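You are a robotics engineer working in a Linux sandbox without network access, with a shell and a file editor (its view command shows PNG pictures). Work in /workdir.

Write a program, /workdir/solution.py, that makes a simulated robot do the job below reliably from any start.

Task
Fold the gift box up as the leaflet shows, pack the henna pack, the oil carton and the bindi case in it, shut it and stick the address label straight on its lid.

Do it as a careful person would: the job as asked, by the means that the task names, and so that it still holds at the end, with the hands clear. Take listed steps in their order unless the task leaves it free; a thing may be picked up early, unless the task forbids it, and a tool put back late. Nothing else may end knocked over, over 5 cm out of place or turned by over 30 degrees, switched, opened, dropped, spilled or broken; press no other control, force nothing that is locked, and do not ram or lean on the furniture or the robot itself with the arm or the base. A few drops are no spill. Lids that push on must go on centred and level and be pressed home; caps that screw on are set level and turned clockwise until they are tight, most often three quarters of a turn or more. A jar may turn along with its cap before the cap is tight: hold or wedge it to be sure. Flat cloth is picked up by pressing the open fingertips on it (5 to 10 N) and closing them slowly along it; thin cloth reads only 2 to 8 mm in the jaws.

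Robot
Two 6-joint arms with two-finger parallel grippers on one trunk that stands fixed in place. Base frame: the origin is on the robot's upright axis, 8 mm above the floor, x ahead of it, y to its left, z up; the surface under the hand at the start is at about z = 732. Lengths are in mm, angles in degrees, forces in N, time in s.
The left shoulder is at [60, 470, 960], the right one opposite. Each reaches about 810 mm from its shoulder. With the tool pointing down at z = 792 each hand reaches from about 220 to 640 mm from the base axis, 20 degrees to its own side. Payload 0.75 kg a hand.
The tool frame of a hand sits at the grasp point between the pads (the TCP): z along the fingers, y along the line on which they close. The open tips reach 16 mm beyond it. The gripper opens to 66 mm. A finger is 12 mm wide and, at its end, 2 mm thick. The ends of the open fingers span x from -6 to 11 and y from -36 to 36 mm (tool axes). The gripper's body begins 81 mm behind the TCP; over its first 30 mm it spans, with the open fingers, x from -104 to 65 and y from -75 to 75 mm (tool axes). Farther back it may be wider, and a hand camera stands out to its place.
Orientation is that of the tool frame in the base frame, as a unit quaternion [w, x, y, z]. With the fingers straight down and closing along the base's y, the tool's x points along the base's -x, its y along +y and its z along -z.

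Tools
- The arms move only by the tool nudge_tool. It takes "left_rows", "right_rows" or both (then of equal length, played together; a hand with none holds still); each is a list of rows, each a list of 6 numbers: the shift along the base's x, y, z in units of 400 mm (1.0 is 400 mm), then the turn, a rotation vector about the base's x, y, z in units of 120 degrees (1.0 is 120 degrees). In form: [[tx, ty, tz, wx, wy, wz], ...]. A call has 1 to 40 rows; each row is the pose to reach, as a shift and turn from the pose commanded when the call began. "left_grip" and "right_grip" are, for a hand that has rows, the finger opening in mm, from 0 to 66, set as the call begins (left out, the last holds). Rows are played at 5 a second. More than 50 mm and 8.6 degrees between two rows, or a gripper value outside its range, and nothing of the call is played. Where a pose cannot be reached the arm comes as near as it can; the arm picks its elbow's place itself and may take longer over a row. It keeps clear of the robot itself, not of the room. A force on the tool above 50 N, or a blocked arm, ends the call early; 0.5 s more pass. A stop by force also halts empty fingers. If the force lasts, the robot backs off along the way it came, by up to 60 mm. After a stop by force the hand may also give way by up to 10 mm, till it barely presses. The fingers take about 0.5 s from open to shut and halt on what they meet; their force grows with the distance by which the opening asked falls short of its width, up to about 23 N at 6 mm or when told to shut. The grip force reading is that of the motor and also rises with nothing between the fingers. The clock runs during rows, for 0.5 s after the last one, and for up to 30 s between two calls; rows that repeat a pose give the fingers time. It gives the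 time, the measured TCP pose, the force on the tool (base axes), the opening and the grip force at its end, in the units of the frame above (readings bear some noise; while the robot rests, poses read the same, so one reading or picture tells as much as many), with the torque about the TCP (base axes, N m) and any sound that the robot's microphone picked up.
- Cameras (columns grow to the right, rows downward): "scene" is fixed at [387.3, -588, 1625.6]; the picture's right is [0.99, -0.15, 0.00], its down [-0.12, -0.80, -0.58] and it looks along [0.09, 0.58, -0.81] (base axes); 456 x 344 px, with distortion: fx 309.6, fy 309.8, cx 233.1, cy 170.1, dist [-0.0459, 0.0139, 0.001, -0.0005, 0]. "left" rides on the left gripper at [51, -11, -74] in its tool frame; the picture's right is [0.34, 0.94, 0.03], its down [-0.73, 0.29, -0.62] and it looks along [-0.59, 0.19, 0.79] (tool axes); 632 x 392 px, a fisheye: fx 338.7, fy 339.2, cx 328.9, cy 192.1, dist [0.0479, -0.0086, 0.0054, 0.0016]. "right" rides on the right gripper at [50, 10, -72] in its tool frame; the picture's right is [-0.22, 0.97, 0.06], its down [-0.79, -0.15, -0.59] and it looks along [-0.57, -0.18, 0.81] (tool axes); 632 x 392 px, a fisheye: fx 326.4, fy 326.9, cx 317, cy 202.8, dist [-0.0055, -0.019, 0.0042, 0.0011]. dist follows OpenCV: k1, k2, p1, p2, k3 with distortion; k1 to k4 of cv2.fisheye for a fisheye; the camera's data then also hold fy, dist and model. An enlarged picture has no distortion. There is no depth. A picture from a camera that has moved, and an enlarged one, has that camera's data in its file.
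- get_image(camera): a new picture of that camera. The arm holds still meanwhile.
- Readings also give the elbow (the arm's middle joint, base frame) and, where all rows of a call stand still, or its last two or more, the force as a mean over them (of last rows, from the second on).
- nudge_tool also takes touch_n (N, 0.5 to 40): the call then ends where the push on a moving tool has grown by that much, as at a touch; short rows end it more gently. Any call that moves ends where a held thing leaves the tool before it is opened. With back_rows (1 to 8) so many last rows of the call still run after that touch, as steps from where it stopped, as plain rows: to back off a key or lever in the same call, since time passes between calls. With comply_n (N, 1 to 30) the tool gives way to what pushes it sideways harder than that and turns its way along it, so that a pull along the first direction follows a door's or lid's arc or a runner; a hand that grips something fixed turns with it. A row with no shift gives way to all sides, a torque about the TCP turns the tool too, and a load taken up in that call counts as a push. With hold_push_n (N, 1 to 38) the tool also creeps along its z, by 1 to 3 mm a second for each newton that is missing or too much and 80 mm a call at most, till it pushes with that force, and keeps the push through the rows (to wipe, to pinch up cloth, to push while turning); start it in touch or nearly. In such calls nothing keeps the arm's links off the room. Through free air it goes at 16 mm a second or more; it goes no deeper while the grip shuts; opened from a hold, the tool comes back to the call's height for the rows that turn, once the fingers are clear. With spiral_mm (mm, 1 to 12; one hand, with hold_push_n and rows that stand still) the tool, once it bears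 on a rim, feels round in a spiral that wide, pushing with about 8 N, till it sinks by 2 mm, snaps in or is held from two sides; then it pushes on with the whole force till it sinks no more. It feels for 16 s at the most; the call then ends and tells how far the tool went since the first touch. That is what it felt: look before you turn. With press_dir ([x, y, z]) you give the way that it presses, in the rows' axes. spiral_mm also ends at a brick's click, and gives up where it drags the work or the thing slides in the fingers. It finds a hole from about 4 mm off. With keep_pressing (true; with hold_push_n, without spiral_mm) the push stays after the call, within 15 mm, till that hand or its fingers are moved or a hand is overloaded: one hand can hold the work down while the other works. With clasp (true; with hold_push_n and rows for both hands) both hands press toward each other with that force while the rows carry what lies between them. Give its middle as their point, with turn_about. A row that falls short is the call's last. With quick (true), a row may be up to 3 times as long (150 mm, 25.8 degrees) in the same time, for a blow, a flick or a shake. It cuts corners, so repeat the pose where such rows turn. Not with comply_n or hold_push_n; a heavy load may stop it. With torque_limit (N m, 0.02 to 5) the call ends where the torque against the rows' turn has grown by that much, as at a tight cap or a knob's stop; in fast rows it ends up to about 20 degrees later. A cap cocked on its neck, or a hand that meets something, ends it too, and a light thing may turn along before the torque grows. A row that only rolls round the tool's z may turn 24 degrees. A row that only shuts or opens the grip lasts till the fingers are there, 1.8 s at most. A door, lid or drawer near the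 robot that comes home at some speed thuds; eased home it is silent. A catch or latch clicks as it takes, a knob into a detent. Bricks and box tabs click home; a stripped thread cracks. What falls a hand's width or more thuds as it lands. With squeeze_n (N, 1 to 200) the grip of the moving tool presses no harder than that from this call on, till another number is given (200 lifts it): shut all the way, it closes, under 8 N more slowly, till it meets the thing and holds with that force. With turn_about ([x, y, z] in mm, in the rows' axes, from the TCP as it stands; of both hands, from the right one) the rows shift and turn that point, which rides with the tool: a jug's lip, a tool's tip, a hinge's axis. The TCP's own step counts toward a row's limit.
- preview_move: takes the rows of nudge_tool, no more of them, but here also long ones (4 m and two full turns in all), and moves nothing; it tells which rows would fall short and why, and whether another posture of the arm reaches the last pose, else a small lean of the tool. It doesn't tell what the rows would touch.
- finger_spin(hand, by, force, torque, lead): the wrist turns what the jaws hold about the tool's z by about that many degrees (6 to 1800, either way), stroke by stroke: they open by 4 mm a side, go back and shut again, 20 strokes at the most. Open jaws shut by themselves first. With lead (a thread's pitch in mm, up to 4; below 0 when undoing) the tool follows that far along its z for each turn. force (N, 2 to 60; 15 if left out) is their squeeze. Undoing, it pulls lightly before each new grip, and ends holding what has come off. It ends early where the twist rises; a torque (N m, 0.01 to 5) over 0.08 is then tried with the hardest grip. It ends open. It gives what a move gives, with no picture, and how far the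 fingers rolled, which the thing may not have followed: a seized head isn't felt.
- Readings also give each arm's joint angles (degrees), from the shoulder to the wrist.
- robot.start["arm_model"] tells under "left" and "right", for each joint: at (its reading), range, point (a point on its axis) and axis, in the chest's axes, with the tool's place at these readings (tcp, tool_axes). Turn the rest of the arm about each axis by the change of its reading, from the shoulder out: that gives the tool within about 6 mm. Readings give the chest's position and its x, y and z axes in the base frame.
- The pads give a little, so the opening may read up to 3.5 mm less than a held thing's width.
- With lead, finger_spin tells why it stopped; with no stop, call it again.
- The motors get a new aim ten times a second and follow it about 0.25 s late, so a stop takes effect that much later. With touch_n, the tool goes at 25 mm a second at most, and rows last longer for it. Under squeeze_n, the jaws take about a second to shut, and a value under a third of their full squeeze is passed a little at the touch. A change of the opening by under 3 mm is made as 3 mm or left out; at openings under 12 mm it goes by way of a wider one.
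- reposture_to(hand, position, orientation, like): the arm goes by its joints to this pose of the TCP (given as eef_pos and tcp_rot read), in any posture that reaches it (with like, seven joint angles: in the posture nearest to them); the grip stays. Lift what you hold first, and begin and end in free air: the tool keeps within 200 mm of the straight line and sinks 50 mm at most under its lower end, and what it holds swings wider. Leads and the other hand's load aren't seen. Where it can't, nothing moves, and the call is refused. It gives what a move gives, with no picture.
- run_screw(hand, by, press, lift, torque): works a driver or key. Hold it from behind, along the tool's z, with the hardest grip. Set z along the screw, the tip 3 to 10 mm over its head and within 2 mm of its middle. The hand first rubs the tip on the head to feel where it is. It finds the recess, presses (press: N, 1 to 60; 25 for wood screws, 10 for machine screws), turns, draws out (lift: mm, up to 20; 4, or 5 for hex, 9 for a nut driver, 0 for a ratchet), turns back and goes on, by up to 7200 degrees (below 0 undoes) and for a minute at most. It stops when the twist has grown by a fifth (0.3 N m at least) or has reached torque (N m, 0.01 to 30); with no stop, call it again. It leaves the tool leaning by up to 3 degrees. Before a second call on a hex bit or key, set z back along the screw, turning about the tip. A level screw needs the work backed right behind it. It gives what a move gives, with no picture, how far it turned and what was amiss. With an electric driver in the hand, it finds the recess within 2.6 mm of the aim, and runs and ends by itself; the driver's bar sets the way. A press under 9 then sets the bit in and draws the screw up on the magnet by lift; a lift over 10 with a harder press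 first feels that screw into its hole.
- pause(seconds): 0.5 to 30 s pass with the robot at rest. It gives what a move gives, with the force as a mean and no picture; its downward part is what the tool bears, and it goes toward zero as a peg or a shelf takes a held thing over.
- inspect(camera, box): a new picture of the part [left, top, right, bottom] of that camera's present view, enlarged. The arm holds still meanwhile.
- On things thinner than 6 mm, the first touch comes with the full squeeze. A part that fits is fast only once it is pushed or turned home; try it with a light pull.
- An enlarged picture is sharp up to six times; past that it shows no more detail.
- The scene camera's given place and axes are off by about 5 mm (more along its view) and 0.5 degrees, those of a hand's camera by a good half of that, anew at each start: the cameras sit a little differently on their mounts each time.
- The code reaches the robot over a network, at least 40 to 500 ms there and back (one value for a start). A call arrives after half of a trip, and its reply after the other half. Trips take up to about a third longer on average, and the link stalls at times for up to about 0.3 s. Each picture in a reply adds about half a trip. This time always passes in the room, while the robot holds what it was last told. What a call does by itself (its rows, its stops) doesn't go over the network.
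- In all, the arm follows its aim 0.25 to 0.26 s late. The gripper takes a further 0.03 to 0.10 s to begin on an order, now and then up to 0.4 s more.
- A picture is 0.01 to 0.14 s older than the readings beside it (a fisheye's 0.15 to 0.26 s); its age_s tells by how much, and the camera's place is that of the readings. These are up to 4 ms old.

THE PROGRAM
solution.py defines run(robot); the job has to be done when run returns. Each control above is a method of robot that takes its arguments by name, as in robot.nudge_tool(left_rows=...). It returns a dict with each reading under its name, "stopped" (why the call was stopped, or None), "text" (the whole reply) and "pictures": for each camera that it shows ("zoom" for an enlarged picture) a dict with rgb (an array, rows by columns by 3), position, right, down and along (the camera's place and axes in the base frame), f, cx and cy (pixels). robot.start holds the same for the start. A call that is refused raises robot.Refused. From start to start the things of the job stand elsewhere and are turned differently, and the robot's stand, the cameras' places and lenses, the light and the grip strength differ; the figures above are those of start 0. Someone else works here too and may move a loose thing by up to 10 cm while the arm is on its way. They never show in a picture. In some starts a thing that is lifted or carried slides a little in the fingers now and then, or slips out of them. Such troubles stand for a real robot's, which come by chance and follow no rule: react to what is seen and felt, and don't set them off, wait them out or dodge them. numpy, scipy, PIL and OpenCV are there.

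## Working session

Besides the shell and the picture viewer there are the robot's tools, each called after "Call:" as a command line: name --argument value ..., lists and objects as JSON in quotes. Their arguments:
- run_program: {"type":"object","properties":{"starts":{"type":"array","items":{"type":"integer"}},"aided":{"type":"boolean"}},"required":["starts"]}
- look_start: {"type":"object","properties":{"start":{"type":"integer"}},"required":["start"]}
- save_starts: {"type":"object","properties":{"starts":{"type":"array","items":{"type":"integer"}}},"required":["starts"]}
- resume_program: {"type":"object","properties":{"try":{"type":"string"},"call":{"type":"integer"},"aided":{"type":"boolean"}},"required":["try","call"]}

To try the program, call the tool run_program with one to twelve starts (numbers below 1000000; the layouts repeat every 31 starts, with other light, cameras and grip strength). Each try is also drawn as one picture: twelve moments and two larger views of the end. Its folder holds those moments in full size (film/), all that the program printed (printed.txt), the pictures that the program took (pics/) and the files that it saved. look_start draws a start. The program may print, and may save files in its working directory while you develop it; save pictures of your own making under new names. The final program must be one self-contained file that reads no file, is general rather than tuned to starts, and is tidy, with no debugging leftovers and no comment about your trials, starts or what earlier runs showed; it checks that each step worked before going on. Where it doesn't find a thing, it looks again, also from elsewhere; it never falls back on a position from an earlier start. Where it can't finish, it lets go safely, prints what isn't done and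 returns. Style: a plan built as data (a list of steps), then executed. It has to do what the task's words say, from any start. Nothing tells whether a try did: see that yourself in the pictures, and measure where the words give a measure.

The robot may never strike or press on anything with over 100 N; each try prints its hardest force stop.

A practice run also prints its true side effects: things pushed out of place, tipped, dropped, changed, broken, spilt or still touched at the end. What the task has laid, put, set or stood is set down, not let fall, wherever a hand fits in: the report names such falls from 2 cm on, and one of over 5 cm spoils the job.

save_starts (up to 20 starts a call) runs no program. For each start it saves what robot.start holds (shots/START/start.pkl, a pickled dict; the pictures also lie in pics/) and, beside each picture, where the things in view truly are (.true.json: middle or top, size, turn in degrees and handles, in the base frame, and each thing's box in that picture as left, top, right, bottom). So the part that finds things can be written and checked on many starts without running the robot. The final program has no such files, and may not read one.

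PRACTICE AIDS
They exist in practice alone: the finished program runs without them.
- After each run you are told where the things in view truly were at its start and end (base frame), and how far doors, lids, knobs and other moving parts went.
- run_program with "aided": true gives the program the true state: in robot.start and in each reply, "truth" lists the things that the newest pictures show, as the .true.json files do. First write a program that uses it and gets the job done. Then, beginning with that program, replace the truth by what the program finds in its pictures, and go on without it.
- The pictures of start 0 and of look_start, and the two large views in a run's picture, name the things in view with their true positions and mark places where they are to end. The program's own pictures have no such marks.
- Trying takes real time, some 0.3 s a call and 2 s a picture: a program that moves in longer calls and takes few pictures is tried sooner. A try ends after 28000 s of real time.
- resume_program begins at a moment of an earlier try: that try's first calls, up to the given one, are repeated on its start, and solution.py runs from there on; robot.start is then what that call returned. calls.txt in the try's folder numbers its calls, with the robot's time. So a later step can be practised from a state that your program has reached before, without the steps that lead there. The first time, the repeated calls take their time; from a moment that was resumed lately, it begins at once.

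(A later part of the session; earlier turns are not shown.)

```bash
cd /workdir && ls && wc -l src/*.py dev/*.py
```

```text
L
build.py
dev
mont.py
pics
runs
shots
show.py
solution.py
src
start0
  157 src/10_geometry.py
  159 src/20_motion.py
  149 src/30_vision.py
   40 src/35_model.py
  101 src/40_calibrate.py
  236 src/50_job.py
   25 dev/base0.py
   31 dev/base1.py
   45 dev/blank.py
   18 dev/cam.py
   86 dev/dry.py
   16 dev/e1.py
   27 dev/e2.py
    4 dev/e3.py
   14 dev/e4.py
   16 dev/e5.py
   89 dev/hooks.py
   39 dev/kin.py
   26 dev/lib.py
   55 dev/model.py
   13 dev/stats.py
   17 dev/survey.py
   18 dev/t1.py
    4 dev/t10.py
    7 dev/t11.py
    7 dev/t12.py
   17 dev/t2.py
   27 dev/t3.py
   24 dev/t4.py
   16 dev/t5.py
   10 dev/t6.py
   11 dev/t7.py
   14 dev/t8.py
   18 dev/t9.py
 1536 total
```

```bash
cd /workdir && cat src/50_job.py && cat dev/e3.py
```

```text
# ---------------------------------------------------------------- moves in the box's frame

MIRROR = {"left": np.eye(3), "right": np.diag([1.0, -1, 1])}
NO_PUSH = (0, 0, 0)


def attitude(back=0.0, out=0.0, roll=0.0):
    """A left hand that leans toward the box's front and to its own side.

    At roll 0 it closes along y, at roll -90 along x with its camera on the outer side.
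    """
    return matrix_of([-out, -back, 0]) @ rz(roll) @ DOWN


def at(point, rotation, finger=(0, 0, 0), push=NO_PUSH):
    """The waypoint that puts a spot on the fingertips at a point, pushing there."""
    return vec(*point) - rotation @ vec(*finger), rotation, vec(*push)


def sweep(first, last, step=10.0):
    return np.linspace(first, last, int(np.ceil(abs(last - first) / step)) + 1)


class Hinge:
    """A crease through a point; its panel points one way when flat and another when folded square."""

    def __init__(self, point, flat, square=(0, 0, 1)):
        self.point, self.flat, self.square = vec(*point), vec(*flat), vec(*square)

    def along(self, angle):
        return self.flat * cos(angle) + self.square * sin(angle)

    def onward(self, angle):
        return self.along(angle + 90)

    def behind(self, angle, radius, depth=CARD / 2):
        return self.point + radius * self.along(angle) - depth * self.onward(angle)


class Job:
    """The robot at work. Waypoints are written for the left hand and mirrored for the right one."""

    def __init__(self, rig):
        self.rig, self.arms = rig, rig.arms
        self.box = None
        self.angles = {}

    def placed(self, hand, waypoint):
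        m, (position, rotation, push) = MIRROR[hand], waypoint
        return *compose(self.box, (m @ position, m @ rotation @ m)), self.box[1] @ m @ push

    def move(self, hand, path, speed=100.0, grip=None, dwell=0, **options):
        return self.rig.move({hand: [self.placed(hand, waypoint) for waypoint in path]}, speed,
                             None if grip is None else {hand: grip}, dwell, **options)

    def where(self, hand, finger=(0, 0, 0)):
        m = MIRROR[hand]
        return m @ apply(compose(invert(self.box), self.arms[hand].tip), m @ vec(*finger))

    def wait(self, seconds):
        self.rig.robot.pause(seconds=seconds)

    def rise(self, hand, height, out=0.0):
        m = MIRROR[hand]
        position, rotation = compose(invert(self.box), self.arms[hand].goal)
        position, rotation = m @ position, m @ rotation @ m
        if position[2] < height:
            self.move(hand, [at(position, rotation), at((position[0], position[1] + out, height), rotation)], 120)

    def stand_by(self, hand, roll=-90):
        self.rise(hand, 75)
        self.move(hand, [at((-15, 175, 125), attitude(10, 20, roll))], 150)
        self.arms[hand].trim()

    def pin(self, hand, x, y, spread=0, lean=45, over=90, force=30.0, z=CARD):
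        """Hold the box down with the fingertips."""
        r, edge = attitude(out=lean, roll=-90), (10, 0, 0)
        self.rise(hand, over)
        self.move(hand, [at((x, y, over), r, edge), at((x, y, z + 9), r, edge)], 150, grip=spread)
        self.move(hand, [at((x, y, z), r, edge), at((x, y, z), r, edge, (0, 0, -force))], 30)

    def pry(self, hand, hinge, radius, inward, r, finger, angle, preloads, effort):
        """Start a flat panel's fold by the friction of one fingertip on its cut edge."""
        edge, inward = hinge.behind(0, radius), vec(*inward)
        outside = edge - 4 * inward
        self.move(hand, [at(outside + 90 * UP, r, finger), at(outside + 8 * UP, r, finger)], 150, grip=66)
        self.move(hand, [at(outside, r, finger), at(outside, r, finger, -6 * UP)], 25)
        edge[2] = self.where(hand, finger)[2]
        for _ in range(4):
            self.move(hand, [at(edge, r, finger, share * preloads[0] * inward - down * UP)
                             for share, down in ((0, 6), (0.5, 7), (1, 6), (1, 5), (1, 4), (1, 3))], 15)
            given = (self.where(hand, finger) - edge) @ inward
            log('  set', self.where(hand, finger) - edge)  # DEV
            if given < 0.5:
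                break
            edge = edge + (given + 0.5) * inward
        hinge.point += edge - hinge.behind(0, radius)
        axis, path = np.cross(hinge.flat, hinge.square), [at(edge, r, finger, preloads[0] * inward - down * UP) for down in (2, 1)]
        for share in np.linspace(0, 1, int(angle / 2.5)):
            a = angle * (0.3 * share + 0.7 * share ** 2)
            preload = np.interp(a, (30, angle), preloads) * matrix_of(a * axis) @ inward
            path.append(at(hinge.behind(a, radius), r, finger, preload + effort * np.tanh(a / 15) * hinge.onward(a)))
        self.move(hand, path, 80, dwell=6)
        log('  miss', self.where(hand, finger) - hinge.behind(angle, radius))  # DEV

    def lift(self, hand, hinge, radius, inward, side, corner, stages):
        """Raise a panel by its side edge: pry it off the table, then wrap the pad round that edge."""
        inward = vec(*inward)

        def wrapped(angle, wrap_angle, slant):
            along, onward = hinge.along(min(angle, 90)), hinge.onward(min(angle, 90))
            y = -side * (inward * cos(wrap_angle) + onward * sin(wrap_angle))
            z = -along * cos(slant) - (onward * cos(wrap_angle) - inward * sin(wrap_angle)) * sin(slant)
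            return np.column_stack([np.cross(y, z), y, z])

        tip, pad = (corner, 33 * side, 0), (2, 33 * side, -13)
        r = wrapped(0, 8, stages[0][2] + stages[0][0])
        self.pry(hand, hinge, radius, inward, r, tip, 38, (7, 6), 1.3)
        first, clear = stages[0][0], -8 * inward
        self.move(hand, [at(hinge.behind(30, radius) + clear, r, tip),
                         at(hinge.behind(first, radius) + clear, wrapped(*stages[0][:3]), pad)], 100)
        path = []
        for a in sweep(first, stages[-1][0], 8):
            _, wrap_angle, slant, preload = (np.interp(a, np.array(stages)[:, 0], column) for column in zip(*stages))
            path.append(at(hinge.behind(a, radius), wrapped(a, wrap_angle, slant), pad, preload * inward + 1.3 * hinge.onward(a)))
        self.move(hand, path[:1], 25)
        self.move(hand, path[1:], 80)

    def fold_front(self, hand):
        self.pin(OTHER[hand], 15, 55, 50)
        hinge, r, finger = Hinge((-51.6, 32, CARD / 2), (-1, 0, 0)), attitude(back=7, roll=-90), (2, -33, 0)
        self.pry(hand, hinge, 52.1, (1, 0, 0), r, finger, 72, (11, 4), 3.8)
        self.move(hand, [at(hinge.behind(54, 54), r, finger), at(hinge.behind(47, 66), r, finger)], 60)
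        self.pin(OTHER[hand], 45, 70, 66, over=15)
        finger = 8, -33, 0
        path = [at(hinge.behind(12, 62), attitude(14, 5, -90), finger)]
        path += [at(hinge.behind(a, 44), attitude(max(0, 14 - a / 8), min(22, 5 + a / 4), -90), finger,
                    min(4.5, a / 15) * hinge.onward(a)) for a in sweep(15, 140)]
        self.move(hand, path, 60)
        self.wait(10)
        r = attitude(0, 22, -90)
        self.move(hand, [at(hinge.behind(a, 46), r, finger, max(0, a - 100) / 10 * hinge.onward(a)) for a in sweep(125, 60)]
                  + [at((-80, 45, 80), r, finger)], 80)
        self.angles["front"] = 78

    def fold_back(self, hand):
        self.pin(OTHER[hand], -9, 70, 26, 52, over=10, force=34)
        stages = (7, 14, 113, 5), (30, 25, 90, 4), (60, 42, 58, 3), (75, 58, 46, 2), (90, 75, 36, 2), (118, 80, 34, 1.5)
        self.lift(hand, Hinge((51.6, 72, CARD / 2), (1, 0, 0)), 163, (0, -1, 0), 1, 10, stages)
        self.wait(8)
        hinge, r = Hinge((51.6, 58, CARD / 2), (1, 0, 0)), attitude(0, 32, -90)
        self.move(hand, [at(hinge.behind(a, 156), r, (10, 33, 0)) for a in sweep(110, 50)], 120)
        checkpoint('back1')  # DEV
        self.pin(OTHER[hand], -8, 152, 26, 30, over=12)
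        self.move(hand, [at(hinge.behind(a, 156), r, (10, 25, 0), 1.3 * hinge.onward(a)) for a in sweep(50, 147)], 90, grip=50)
        draw(self, 'b', F=78, B=138, lid=11)  # DEV
        self.wait(10)
        self.move(hand, [at(hinge.behind(a, 156), r, (10, 25, 0)) for a in sweep(135, 72)] + [at((75, 130, 200), r)], 120)
        self.angles["back"] = 78

    def fold_ear(self, hand, wall):
        s = 1 if wall == "back" else -1
        upright = Hinge((s * 51.6, 85, CARD / 2), (s, 0, 0))
        angle = self.angles[wall]
        hinge = Hinge(upright.behind(angle, 17, 0), (0, 1, 0), upright.onward(angle))

        def spot(a, effort=0.0, radius=32):
            r = attitude(0, np.interp(a, (0, 145), (30, 55) if s > 0 else (20, 40)), -90)
            return at(hinge.behind(a, radius, 5), r, push=effort * hinge.onward(a))

        first = spot(-32, radius=40)
        self.move(hand, [at(first[0] + (0, 25, 70), first[1]), at(first[0] + (0, 0, 4), first[1])], 150, grip=0)
        self.move(hand, [spot(a, 1.7) for a in sweep(0, 145, 15)] + [spot(150, 4)], 70)
        draw(self, 'e', F=self.angles['front'], B=self.angles['back'], **{'Lbe' if s > 0 else 'Lfe': 145})  # DEV
        self.wait(11)
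        last = spot(45, radius=45)
        self.move(hand, [spot(110), spot(80), last, at(last[0] + (0, 30, 60), last[1])], 100)

    def raise_side(self, hand):
        stages = (10, 16, 80, 5), (30, 28, 65, 4), (60, 30, 36, 3), (80, 28, 16, 3)
        self.lift(hand, Hinge((-44, 88.3, CARD / 2), (0, 1, 0)), 94, (1, 0, 0), -1, 2, stages)
        self.wait(4)
        self.move(hand, [at((-56, 135, 80), attitude(12, 0, -120), (0, -33, 0)), at((-35, 140, 130), attitude(8, 0, -120))], 120)

    def land_on_ears(self, hand):
        r, flank = attitude(0, 72, -90), (14.3, 0, -32)
        if self.where(hand, flank)[2] < 40 or self.where(hand, flank)[1] > 110:
            self.rise(hand, 80)
            self.move(hand, [at((-15, 115, 90), r, flank)], 120)
        self.move(hand, [at((0, 93, 65), r, flank)], 120)
        self.move(hand, [at((2, 91, 63), r, flank)], grip=62, dwell=2)
        self.move(hand, [at((2, 90, 53), r, flank), at((2, 90, 51), r, flank, -18 * UP)], 25)

    def draw_ears(self, hand, last):
        """Draw the front and back walls upright by closing the fingers that lie on their ears."""
        r, flank = attitude(0, 72, -90), (14.3, 0, -32)
        for width in sweep(62, last, 11)[1:]:
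            self.move(hand, [at((2, 89, 49), r, flank, -18 * UP)], 25, grip=width, dwell=1)

    def hold_wall(self, hand):
        """Take a finished side wall between the fingers and press the box down."""
        r = attitude(14, 0, -180)
        self.rise(hand, 70)
        self.move(hand, [at((-3, 85, 72), r), at((-3, 85, 12), r)], 120, grip=36)
        self.rig.grip(hand, 0)
        self.move(hand, [at((-3, 85, 5), r), at((-3, 85, 5), r, push=-25 * UP)], 30)

    def pry_side(self, hand):
        hinge, r, finger = Hinge((-22, 88.3, CARD / 2), (0, 1, 0)), attitude(5, 7, -180), (2, -33, 0)
        self.pry(hand, hinge, 109.2, (0, -1, 0), r, finger, 60, (7, 3), 1.2)
        self.move(hand, [at(hinge.behind(a, 109), r, finger, 1.2 * hinge.onward(a) - 2 * hinge.along(a)) for a in sweep(65, 96)], 80)
        self.wait(6)
        self.move(hand, [at(hinge.behind(a, 116), r, finger) for a in sweep(85, 60)] + [at((-22, 170, 125), r, finger)], 120)

    def stand_side(self, hand):
        """Push a raised side strip upright with the back of the inner finger, and open the fingers."""
        r, outer = attitude(14, 12, -180), Hinge((-3, 88.3, CARD / 2), (0, 1, 0))
        self.move(hand, [at((-3, 192, 125), r), at(outer.behind(30, 122), r)], 150, grip=0)
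        self.move(hand, [at(outer.behind(a, np.interp(a, (36, 72), (104, 102)), 5), r) for a in sweep(36, 72)], 60)
        self.move(hand, [at(outer.behind(88, 98, 5), r, (0, 26, 0))], 25, grip=52, dwell=1)

    def lock_side(self, hand):
        r, finger = attitude(14, 12, -180), (0, 26, 0)
        top = Hinge((-3, 85, 56), (0, 0, 1), (0, -1, 0))
        self.move(hand, [at(top.behind(a, 42 - a / 30, 3), r, finger, 2 * top.onward(min(a, 90))) for a in sweep(0, 120)], 60)
        for width, z, out in ((42, 32, 9), (36, 24, 6), (36, 9, 4), (26, 9, 2)):
            self.move(hand, [at((-3, 90.5, z), attitude(14, out, -180), (0, -width / 2, 0), -2 * UP)], 25, grip=width)
        r = attitude(14, 0, -180)
        self.move(hand, [at((-3, 85, 9), r)], 25, grip=0, dwell=5)
        self.rig.grip(hand, 30)
        self.move(hand, [at((-3, 85, 66), r)], 80)
        r = attitude(20, 8, -150)
        self.move(hand, [at((0, 84, 64), r)], 100, grip=0, dwell=1)
        heard = self.move(hand, [at((0, 84, 56), r), at((0, 84, 56), r, push=-12 * UP), at((0, 84, 56), r), at((0, 84, 75), r)], 40)
        return "click" in heard
def experiment(job):
    job.stand_by('right',-180); job.hold_wall('right')
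    job.pry_side('left'); job.stand_side('left'); log(job.lock_side('left'))
    job.move('right',[at((-3,85,7),attitude(14,0,-180))]); job.rig.grip('right',36); job.stand_by('right'); survey(job,'left'); survey(job,'right');  checkpoint('sides'); snap('done')
```

Call:
resume_program --try "041_start1" --call 201 --aided true

```text
start 1: the program ran to its end; ended at 599 s after 43 calls; force stops 0; side effects: none; picture: runs/043_start1/film.png
truly, at the start (base frame, mm): gift box middle [384.0, 35.0, 745.0], turned -93.0 degrees; henna pack middle [612.0, 349.0, 759.0], turned 135.0 degrees; gift box inside top [388.0, 34.0, 746.0], turned -93.0 degrees; oil carton middle [575.0, 295.0, 761.0], turned 101.0 degrees; bindi case middle [511.0, 272.0, 759.0], turned 57.0 degrees; address label middle [411.0, -401.0, 818.0], turned -70.0 degrees; gift box left inner wall middle [394.0, 208.0, 745.0], turned to -0.0 degrees (shut 90.0, open 0.0); gift box left wall top middle [392.0, 179.0, 745.0], turned to -0.0 degrees (shut 90.0, open 0.0); gift box left outer wall middle [390.0, 149.0, 745.0], turned to -0.0 degrees (shut 90.0, open 0.0); gift box left front ear middle [313.0, 146.0, 745.0], turned to -0.0 degrees (shut 90.0, open 0.0); gift box right front ear middle [301.0, -68.0, 745.0], turned to -0.0 degrees (shut 90.0, open 0.0); gift box left back ear middle [466.0, 137.0, 745.0], turned to 0.0 degrees (shut 90.0, open 0.0); gift box right outer wall middle [377.0, -80.0, 745.0], turned to -0.0 degrees (shut 90.0, open 0.0); gift box right wall top middle [376.0, -110.0, 745.0], turned to -0.0 degrees (shut 90.0, open 0.0); gift box front wall middle [306.0, 39.0, 745.0], turned to 0.0 degrees (shut 90.0, open 0.0); gift box right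 inner wall middle [374.0, -139.0, 745.0], turned to -0.0 degrees (shut 90.0, open 0.0)
truly, at the end (base frame, mm): gift box middle [387.0, 34.0, 745.0], turned -93.0 degrees; henna pack middle [612.0, 349.0, 759.0], turned 135.0 degrees; gift box inside top [391.0, 33.0, 746.0], turned -93.0 degrees; oil carton middle [575.0, 295.0, 761.0], turned 101.0 degrees; bindi case middle [511.0, 272.0, 759.0], turned 57.0 degrees; address label middle [411.0, -401.0, 818.0], turned -70.0 degrees; gift box left lid wing middle [444.0, 127.0, 848.0], turned to -1.2 degrees (shut 90.0, open 0.0); gift box right lid wing middle [439.0, -65.0, 848.0], turned to -9.9 degrees (shut 90.0, open 0.0); gift box left inner wall middle [395.0, 207.0, 753.0], turned to -1.1 degrees (shut 90.0, open 0.0); gift box right wall top middle [383.0, -52.0, 797.0], turned to 93.1 degrees (shut 90.0, open 0.0); gift box left wall top middle [394.0, 178.0, 751.0], turned to -1.5 degrees (shut 90.0, open 0.0); gift box left front ear middle [361.0, 120.0, 770.0], turned to 89.3 degrees (shut 90.0, open 0.0); gift box right outer wall middle [383.0, -55.0, 771.0], turned to 89.5 degrees (shut 90.0, open 0.0); gift box right front ear middle [353.0, -50.0, 770.0], turned to 89.4 degrees (shut 90.0, open 0.0); gift box left outer wall middle [392.0, 148.0, 748.0], turned to 6.4 degrees (shut 90.0, open 0.0); gift box right inner wall middle [383.0, -48.0, 772.0], turned to 86.1 degrees (shut 90.0, open 0.0)
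truly, parts that move: gift box left inner wall turns from 90 (shut) to 0 (open) degrees: -0 at the start, -1.1 to -0 on the way, -1.1 at the end; gift box left wall top turns from 90 (shut) to 0 (open) degrees: -0 at the start, -1.5 to -0 on the way, -1.5 at the end; gift box left outer wall turns from 90 (shut) to 0 (open) degrees: -0 at the start, -0 to 6.4 on the way, 6.4 at the end; gift box left front ear turns from 90 (shut) to 0 (open) degrees: -0 at the start, -0 to 99.4 on the way, 89.3 at the end; gift box right front ear turns from 90 (shut) to 0 (open) degrees: -0 at the start, -0 to 89.4 on the way, 89.4 at the end; gift box left back ear turns from 90 (shut) to 0 (open) degrees: 0 at the start, 0 to 86.5 on the way, 86.4 at the end; gift box right outer wall turns from 90 (shut) to 0 (open) degrees: -0 at the start, -0 to 90 on the way, 89.5 at the end; gift box right wall top turns from 90 (shut) to 0 (open) degrees: -0 at the start, -0 to 95.5 on the way, 93.1 at the end
END box[387, 34, 745] y-3 t0 F=88? B=89? lid=1? Lfe=89 Lbe=86? Lo=6 Lt=-2 Li=-1 Lw=-1 Rfe=89 Rbe=89? Ro=90 Rt=93 Ri=86 Rw=-10
```

```bash
cd /workdir && ./L 043 80 190 | grep -v '|  $'; cat L; cat dev/hooks.py; cat dev/survey.py
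```

```text
runs/043_start1
10:42
#202 R [-12 -72 75] e[-0.4 0.8 -0.3] F[3 3 -3] w50 | box[388,36,745] y-3 t0 F=88 B=88 lid=1 Lfe=99 Lbe=86 Lw=-1 Rfe=89 Rbe=89 Ro=90 Rt=95 Ri=84 Rw=-10 
#205 R [-3 -85 12] e[-2 -0.3 -1.5] F[-1 -1 1] w8 | box[387,34,745] Rt=94 Ri=86 
  set [-1.87 -0.05  0.86]
#210 L [-24 111 100] e[-3.6 -2.8 -1.8] F[-4 3 -0] w66 | box[388,34,745] Lo=6 
  miss [-3.42 -2.8  -1.82]
#213 L [-24 137 129] e[0.6 -0.7 0.7] F[4 -4 -1] w66 | box[387,34,745] B=89 Lt=-2 
#214 L [-3 195 61] e[-2.3 0.2 -1.1] F[1 -1 2] w0 | Li=-1 
#218 L [-3 70 35] e[-2.6 1.7 -3.3] F[-3 4 2] w42 | box[387,33,745] 
#222 L [-3 85 9] e[-1.3 -0.9 -2.3] F[1 -0 -3] w2 | Lfe=89 Rt=95 
False
#228 R [-3 -85 7] e[0.2 0.2 0.6] F[2 2 -2] w36 | box[387,34,745] Rt=93 
  relocate [386.94  33.61 744.69] -2.6
  relocate [386.94  33.61 744.69] -2.6
== checkpoint sides call 243 t 599 cpu 1 box[387, 34, 745] y-3 t0 F=88? B=89? lid=1? Lfe=89 Lbe=86 Lo=6 Lt=-2 Li=-1 Lw=-1 Rfe=89? Rbe=89? Ro=90 Rt=93 Ri=86 Rw=-10
  snap 1 done box[387, 34, 745] y-3 t0 F=88? B=89? lid=1? Lfe=89 Lbe=86? Lo=6 Lt=-2 Li=-1 Lw=-1 Rfe=89 Rbe=89? Ro=90 Rt=93 Ri=86 Rw=-10
#!/bin/bash
# show log of the latest (or given) run and montage its snaps
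cd /workdir; D=$(ls -d runs/${1}* | tail -1); echo $D; date +%H:%M
grep -v '^  File\|^    ' $D/log.txt | tail -${2:-60} | cut -c1-${3:-260}
ls $D/s[0-9]*.png >/dev/null 2>&1 && python3 mont.py pics/m.png ${COLS:-4} ${W:-440} 0 $(ls $D/s[0-9]*.png | tail -${N:-16})

# ======== DEV HOOKS
import pickle, base64, zlib, traceback, time
np.set_printoptions(suppress=True, precision=2, linewidth=220)
class Dev:
    states={}; calls=0; rec=[]; truth={}; views=[]; rig=None; job=None; npic=0; t0=time.process_time(); quiet=False; fresh=set()
def log(*a):
    with open('log.txt','a') as f: print(*a,file=f)
class Spy:
    def __init__(s,robot): s.r=robot; s.start=robot.start; s.Refused=robot.Refused; s.note(robot.start)
    def note(s,o):
        Dev.fresh={t['name'] for t in o.get('truth') or []}
        for t in o.get('truth') or []: Dev.truth[t['name']]=t
    def __getattr__(s,n):
        def f(**kw):
            o=getattr(s.r,n)(**kw); Dev.calls+=1; s.note(o)
            return o
        return f
SHORT={'front wall':'F','back wall':'B','lid':'lid','tuck flap':'flap'}
for _h in HANDS:
    for _k,_v in {'front ear':'fe','back ear':'be','outer wall':'o','wall top':'t','inner wall':'i','lid wing':'w'}.items(): SHORT[_h+' '+_k]=_h[0].upper()+_v
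def tstate():
    T=Dev.truth
    if 'gift box' not in T: return ''
    b=T['gift box']
    return 'box%s y%.0f t%s '%([int(v) for v in b['centre']],b['yaw']+90,b.get('tilt'))+' '.join('%s=%.0f%s'%(v,T['gift box '+k]['now'],'' if 'gift box '+k in Dev.fresh else '?') for k,v in SHORT.items() if 'gift box '+k in T and abs(T['gift box '+k]['now'])>=1)
def tchange():
    s=tstate().replace(', ',',').replace('?','').split(); old=getattr(Dev,'last',[]); Dev.last=s
    return ' '.join(x for x in s if x not in old)
_play=Rig.play
def play(self,call):
    try: return _play(self,call)
    finally:
        o=self.reply; s='#%d'%Dev.calls
        Dev.rec.append(dict(call=Dev.calls,o={k:v for k,v in o.items() if k!='pictures'},arms={h:dict(q=a.q,aim=a.aim,cmd=a.command,heading=a.heading,sag=a.sag,friction=a.friction,tip=a.tip,goal=a.goal) for h,a in self.arms.items()},hands=[h for h in HANDS if h+'_rows' in call],box=getattr(Dev.job,'box',None)))
        Dev.states[str(Dev.calls)]=freeze()
        box=getattr(Dev.job,'box',None)
        for h in HANDS:
            if h+'_rows' in call:
                a=self.arms[h]; fr=invert(box) if box is not None else (np.zeros(3),np.eye(3))
                g=apply(fr,a.goal[0]); s+=' %s %s e%s F%s w%.0f'%(h[0].upper(),g.round(0),(apply(fr,a.tip[0])-g).round(1),(fr[1]@o[h+'_contact_force']).round(0),a.width)
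        _L,_R=self.arms['left'],self.arms['right']; _g=hand_gap(_L.tip,_L.width,_R.tip,_R.width)
        if _g[0]<8: s+=' GAP %.0f %s'%_g
        notes=[l for l in o['text'].split('\n') if not l.startswith(('clock','left_','right_','chest','left joints','right joints'))]
        import re
        if not Dev.quiet or notes: log(re.sub(r' +',' ',s).replace('. ',' ').replace('.]',']').replace('[ ','['),'|',tchange(),[n[:70] for n in notes] or '')
Rig.play=play
_look=Rig.look
def look(self,c,*a,**k):
    v=_look(self,c,*a,**k)
    Dev.views.append(dict(cam=c,call=Dev.calls,lens=v.lens,png=cv2.imencode('.png',v.rgb)[1],pose=v.pose,truth=dict(Dev.truth),fresh=set(Dev.fresh),tips={h:self.arms[h].tip for h in HANDS},widths={h:self.arms[h].width for h in HANDS},box=getattr(Dev.job,'box',None),angles=dict(getattr(Dev.job,'angles',{}))))
    return v
Rig.look=look
def snap(name,centre=(40,0,30),w=170,cams=('scene',)):
    rig=Dev.rig
    for cam in cams:
        if cam=='scene':
            v=View(Dev.scene,camera_pose(Dev.scene)); c=apply(Dev.job.box,centre); u=v.project(c); r=w*v.lens['f']/np.linalg.norm(c-v.pose[0])
            bx=np.clip(np.r_[u-[r,.75*r],u+[r,.75*r]],0,[455,343,455,343])
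            rgb=rig.robot.inspect(camera='scene',box=[int(x) for x in bx])['pictures']['zoom']['rgb']
        else: rgb=rig.look(cam).rgb[::-1,::-1]
        Dev.npic+=1; cv2.imwrite('s%02d_%s_%s.png'%(Dev.npic,name,cam[0]),np.asarray(rgb,np.uint8)[...,::-1])
    log('  snap',Dev.npic,name,tstate())
def freeze():
    rig=Dev.rig
    return pickle.dumps(dict(rig={k:({a:b for a,b in v.items() if a not in('pictures','truth')} if k=='reply' else v) for k,v in rig.__dict__.items() if k not in('arms','robot')},arms={h:a.__dict__ for h,a in rig.arms.items()},job={k:v for k,v in Dev.job.__dict__.items() if k not in('rig','arms')},calls=Dev.calls,truth=Dev.truth,scene=Dev.scene))
def checkpoint(name):
    Dev.states[name]=freeze()
    log('== checkpoint',name,'call',Dev.calls,'t %.0f cpu %.0f'%(Dev.rig.reply['clock'],time.process_time()-Dev.t0),tstate())
def run(robot):
    spy=Spy(robot)
    if STATE:
        st=pickle.loads(zlib.decompress(base64.b64decode(STATE)))
        rig=Rig.__new__(Rig); rig.__dict__.update(st['rig']); rig.robot=spy; rig.arms={}
        for h in HANDS: rig.arms[h]=Arm.__new__(Arm); rig.arms[h].__dict__.update(st['arms'][h])
        job=Job(rig); job.__dict__.update(st['job']); Dev.calls=st['calls']; Dev.truth=dict(st['truth'],**Dev.truth); Dev.scene=st['scene']
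    else:
        rig=Rig(spy); job=Job(rig); Dev.scene=dict(robot.start['pictures']['scene'],rgb=np.zeros((1,1,3)))
    Dev.rig,Dev.job=rig,job
    try: experiment(job)
    except Exception: log(traceback.format_exc()); print(traceback.format_exc()[-50:])
    pickle.dump(Dev.views,open('views.pkl','wb'))
    pickle.dump(Dev.states,open('states.pkl','wb'))
    pickle.dump(Dev.rec,open('rec.pkl','wb'))
    print('END',tstate())
def draw(*a,**k): pass

def relocate(job):
    job.box,job.angles=true_box(Dev.truth,Dev.fresh,job.box[0][2]); log('  relocate',job.box[0],'%.1f'%yaw_of(job.box))
def survey(job,hand):
    job.stand_by(hand)
    for r,d in ((attitude(0,35,-90),270),(attitude(25,-5,-20),290)):
        _,R,_=job.placed(hand,at((0,0,0),r))
        job.rig.move({hand:[viewpoint(job.rig,hand,apply(job.box,vec(10,30*SIDE[hand],20)),R,d)]},150,dwell=1)
        job.rig.look(hand)
    job.stand_by(hand); relocate(job)
TNAME={'front':'front wall','back':'back wall','lid':'lid','flap':'tuck flap'}; TCENTRE={'front':(-77.7,0),'back':(78.2,0),'lid':(154.5,0)}
for _h,_s in SIDE.items():
    for _k,_v,_c in (('front ear','front ear',(-76.7,107.1)),('back ear','back ear',(76.7,107.1)),('wing','lid wing',(155.2,96.2)),('outer','outer wall',(0,114.9)),('top','wall top',(0,144.8)),('inner','inner wall',(0,173.8))):
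        TNAME[_h+' '+_k]=_h+' '+_v; TCENTRE[_h+' '+_k]=(_c[0],_s*_c[1])
def true_box(T,fresh,z):
    A={k:T['gift box '+v]['now'] for k,v in TNAME.items() if 'gift box '+v in T}; P=panel_poses(A); b=T['gift box']
    pairs=[(np.zeros(3),b['centre'])]+[(apply(P[k],vec(*c,1.5)),T['gift box '+TNAME[k]]['centre']) for k,c in TCENTRE.items() if 'gift box '+TNAME[k] in fresh and (PANELS[k][0]=='floor' or all(abs(A.get(n,0))<2 for n in A if n.split()[0]==k.split()[0] and n.split()[-1] in('outer','top','inner')) and k.endswith('inner'))]
    m,t=np.array([p[0] for p in pairs]),np.array([p[1] for p in pairs])
    x=least_squares(lambda x:np.r_[((m@rz(x[2]).T-t)[:,:2]+x[:2]).ravel(),x[2]-b['yaw']-90],[*b['centre'][:2],b['yaw']+90]).x
    return (vec(x[0],x[1],z),rz(x[2])),A
```

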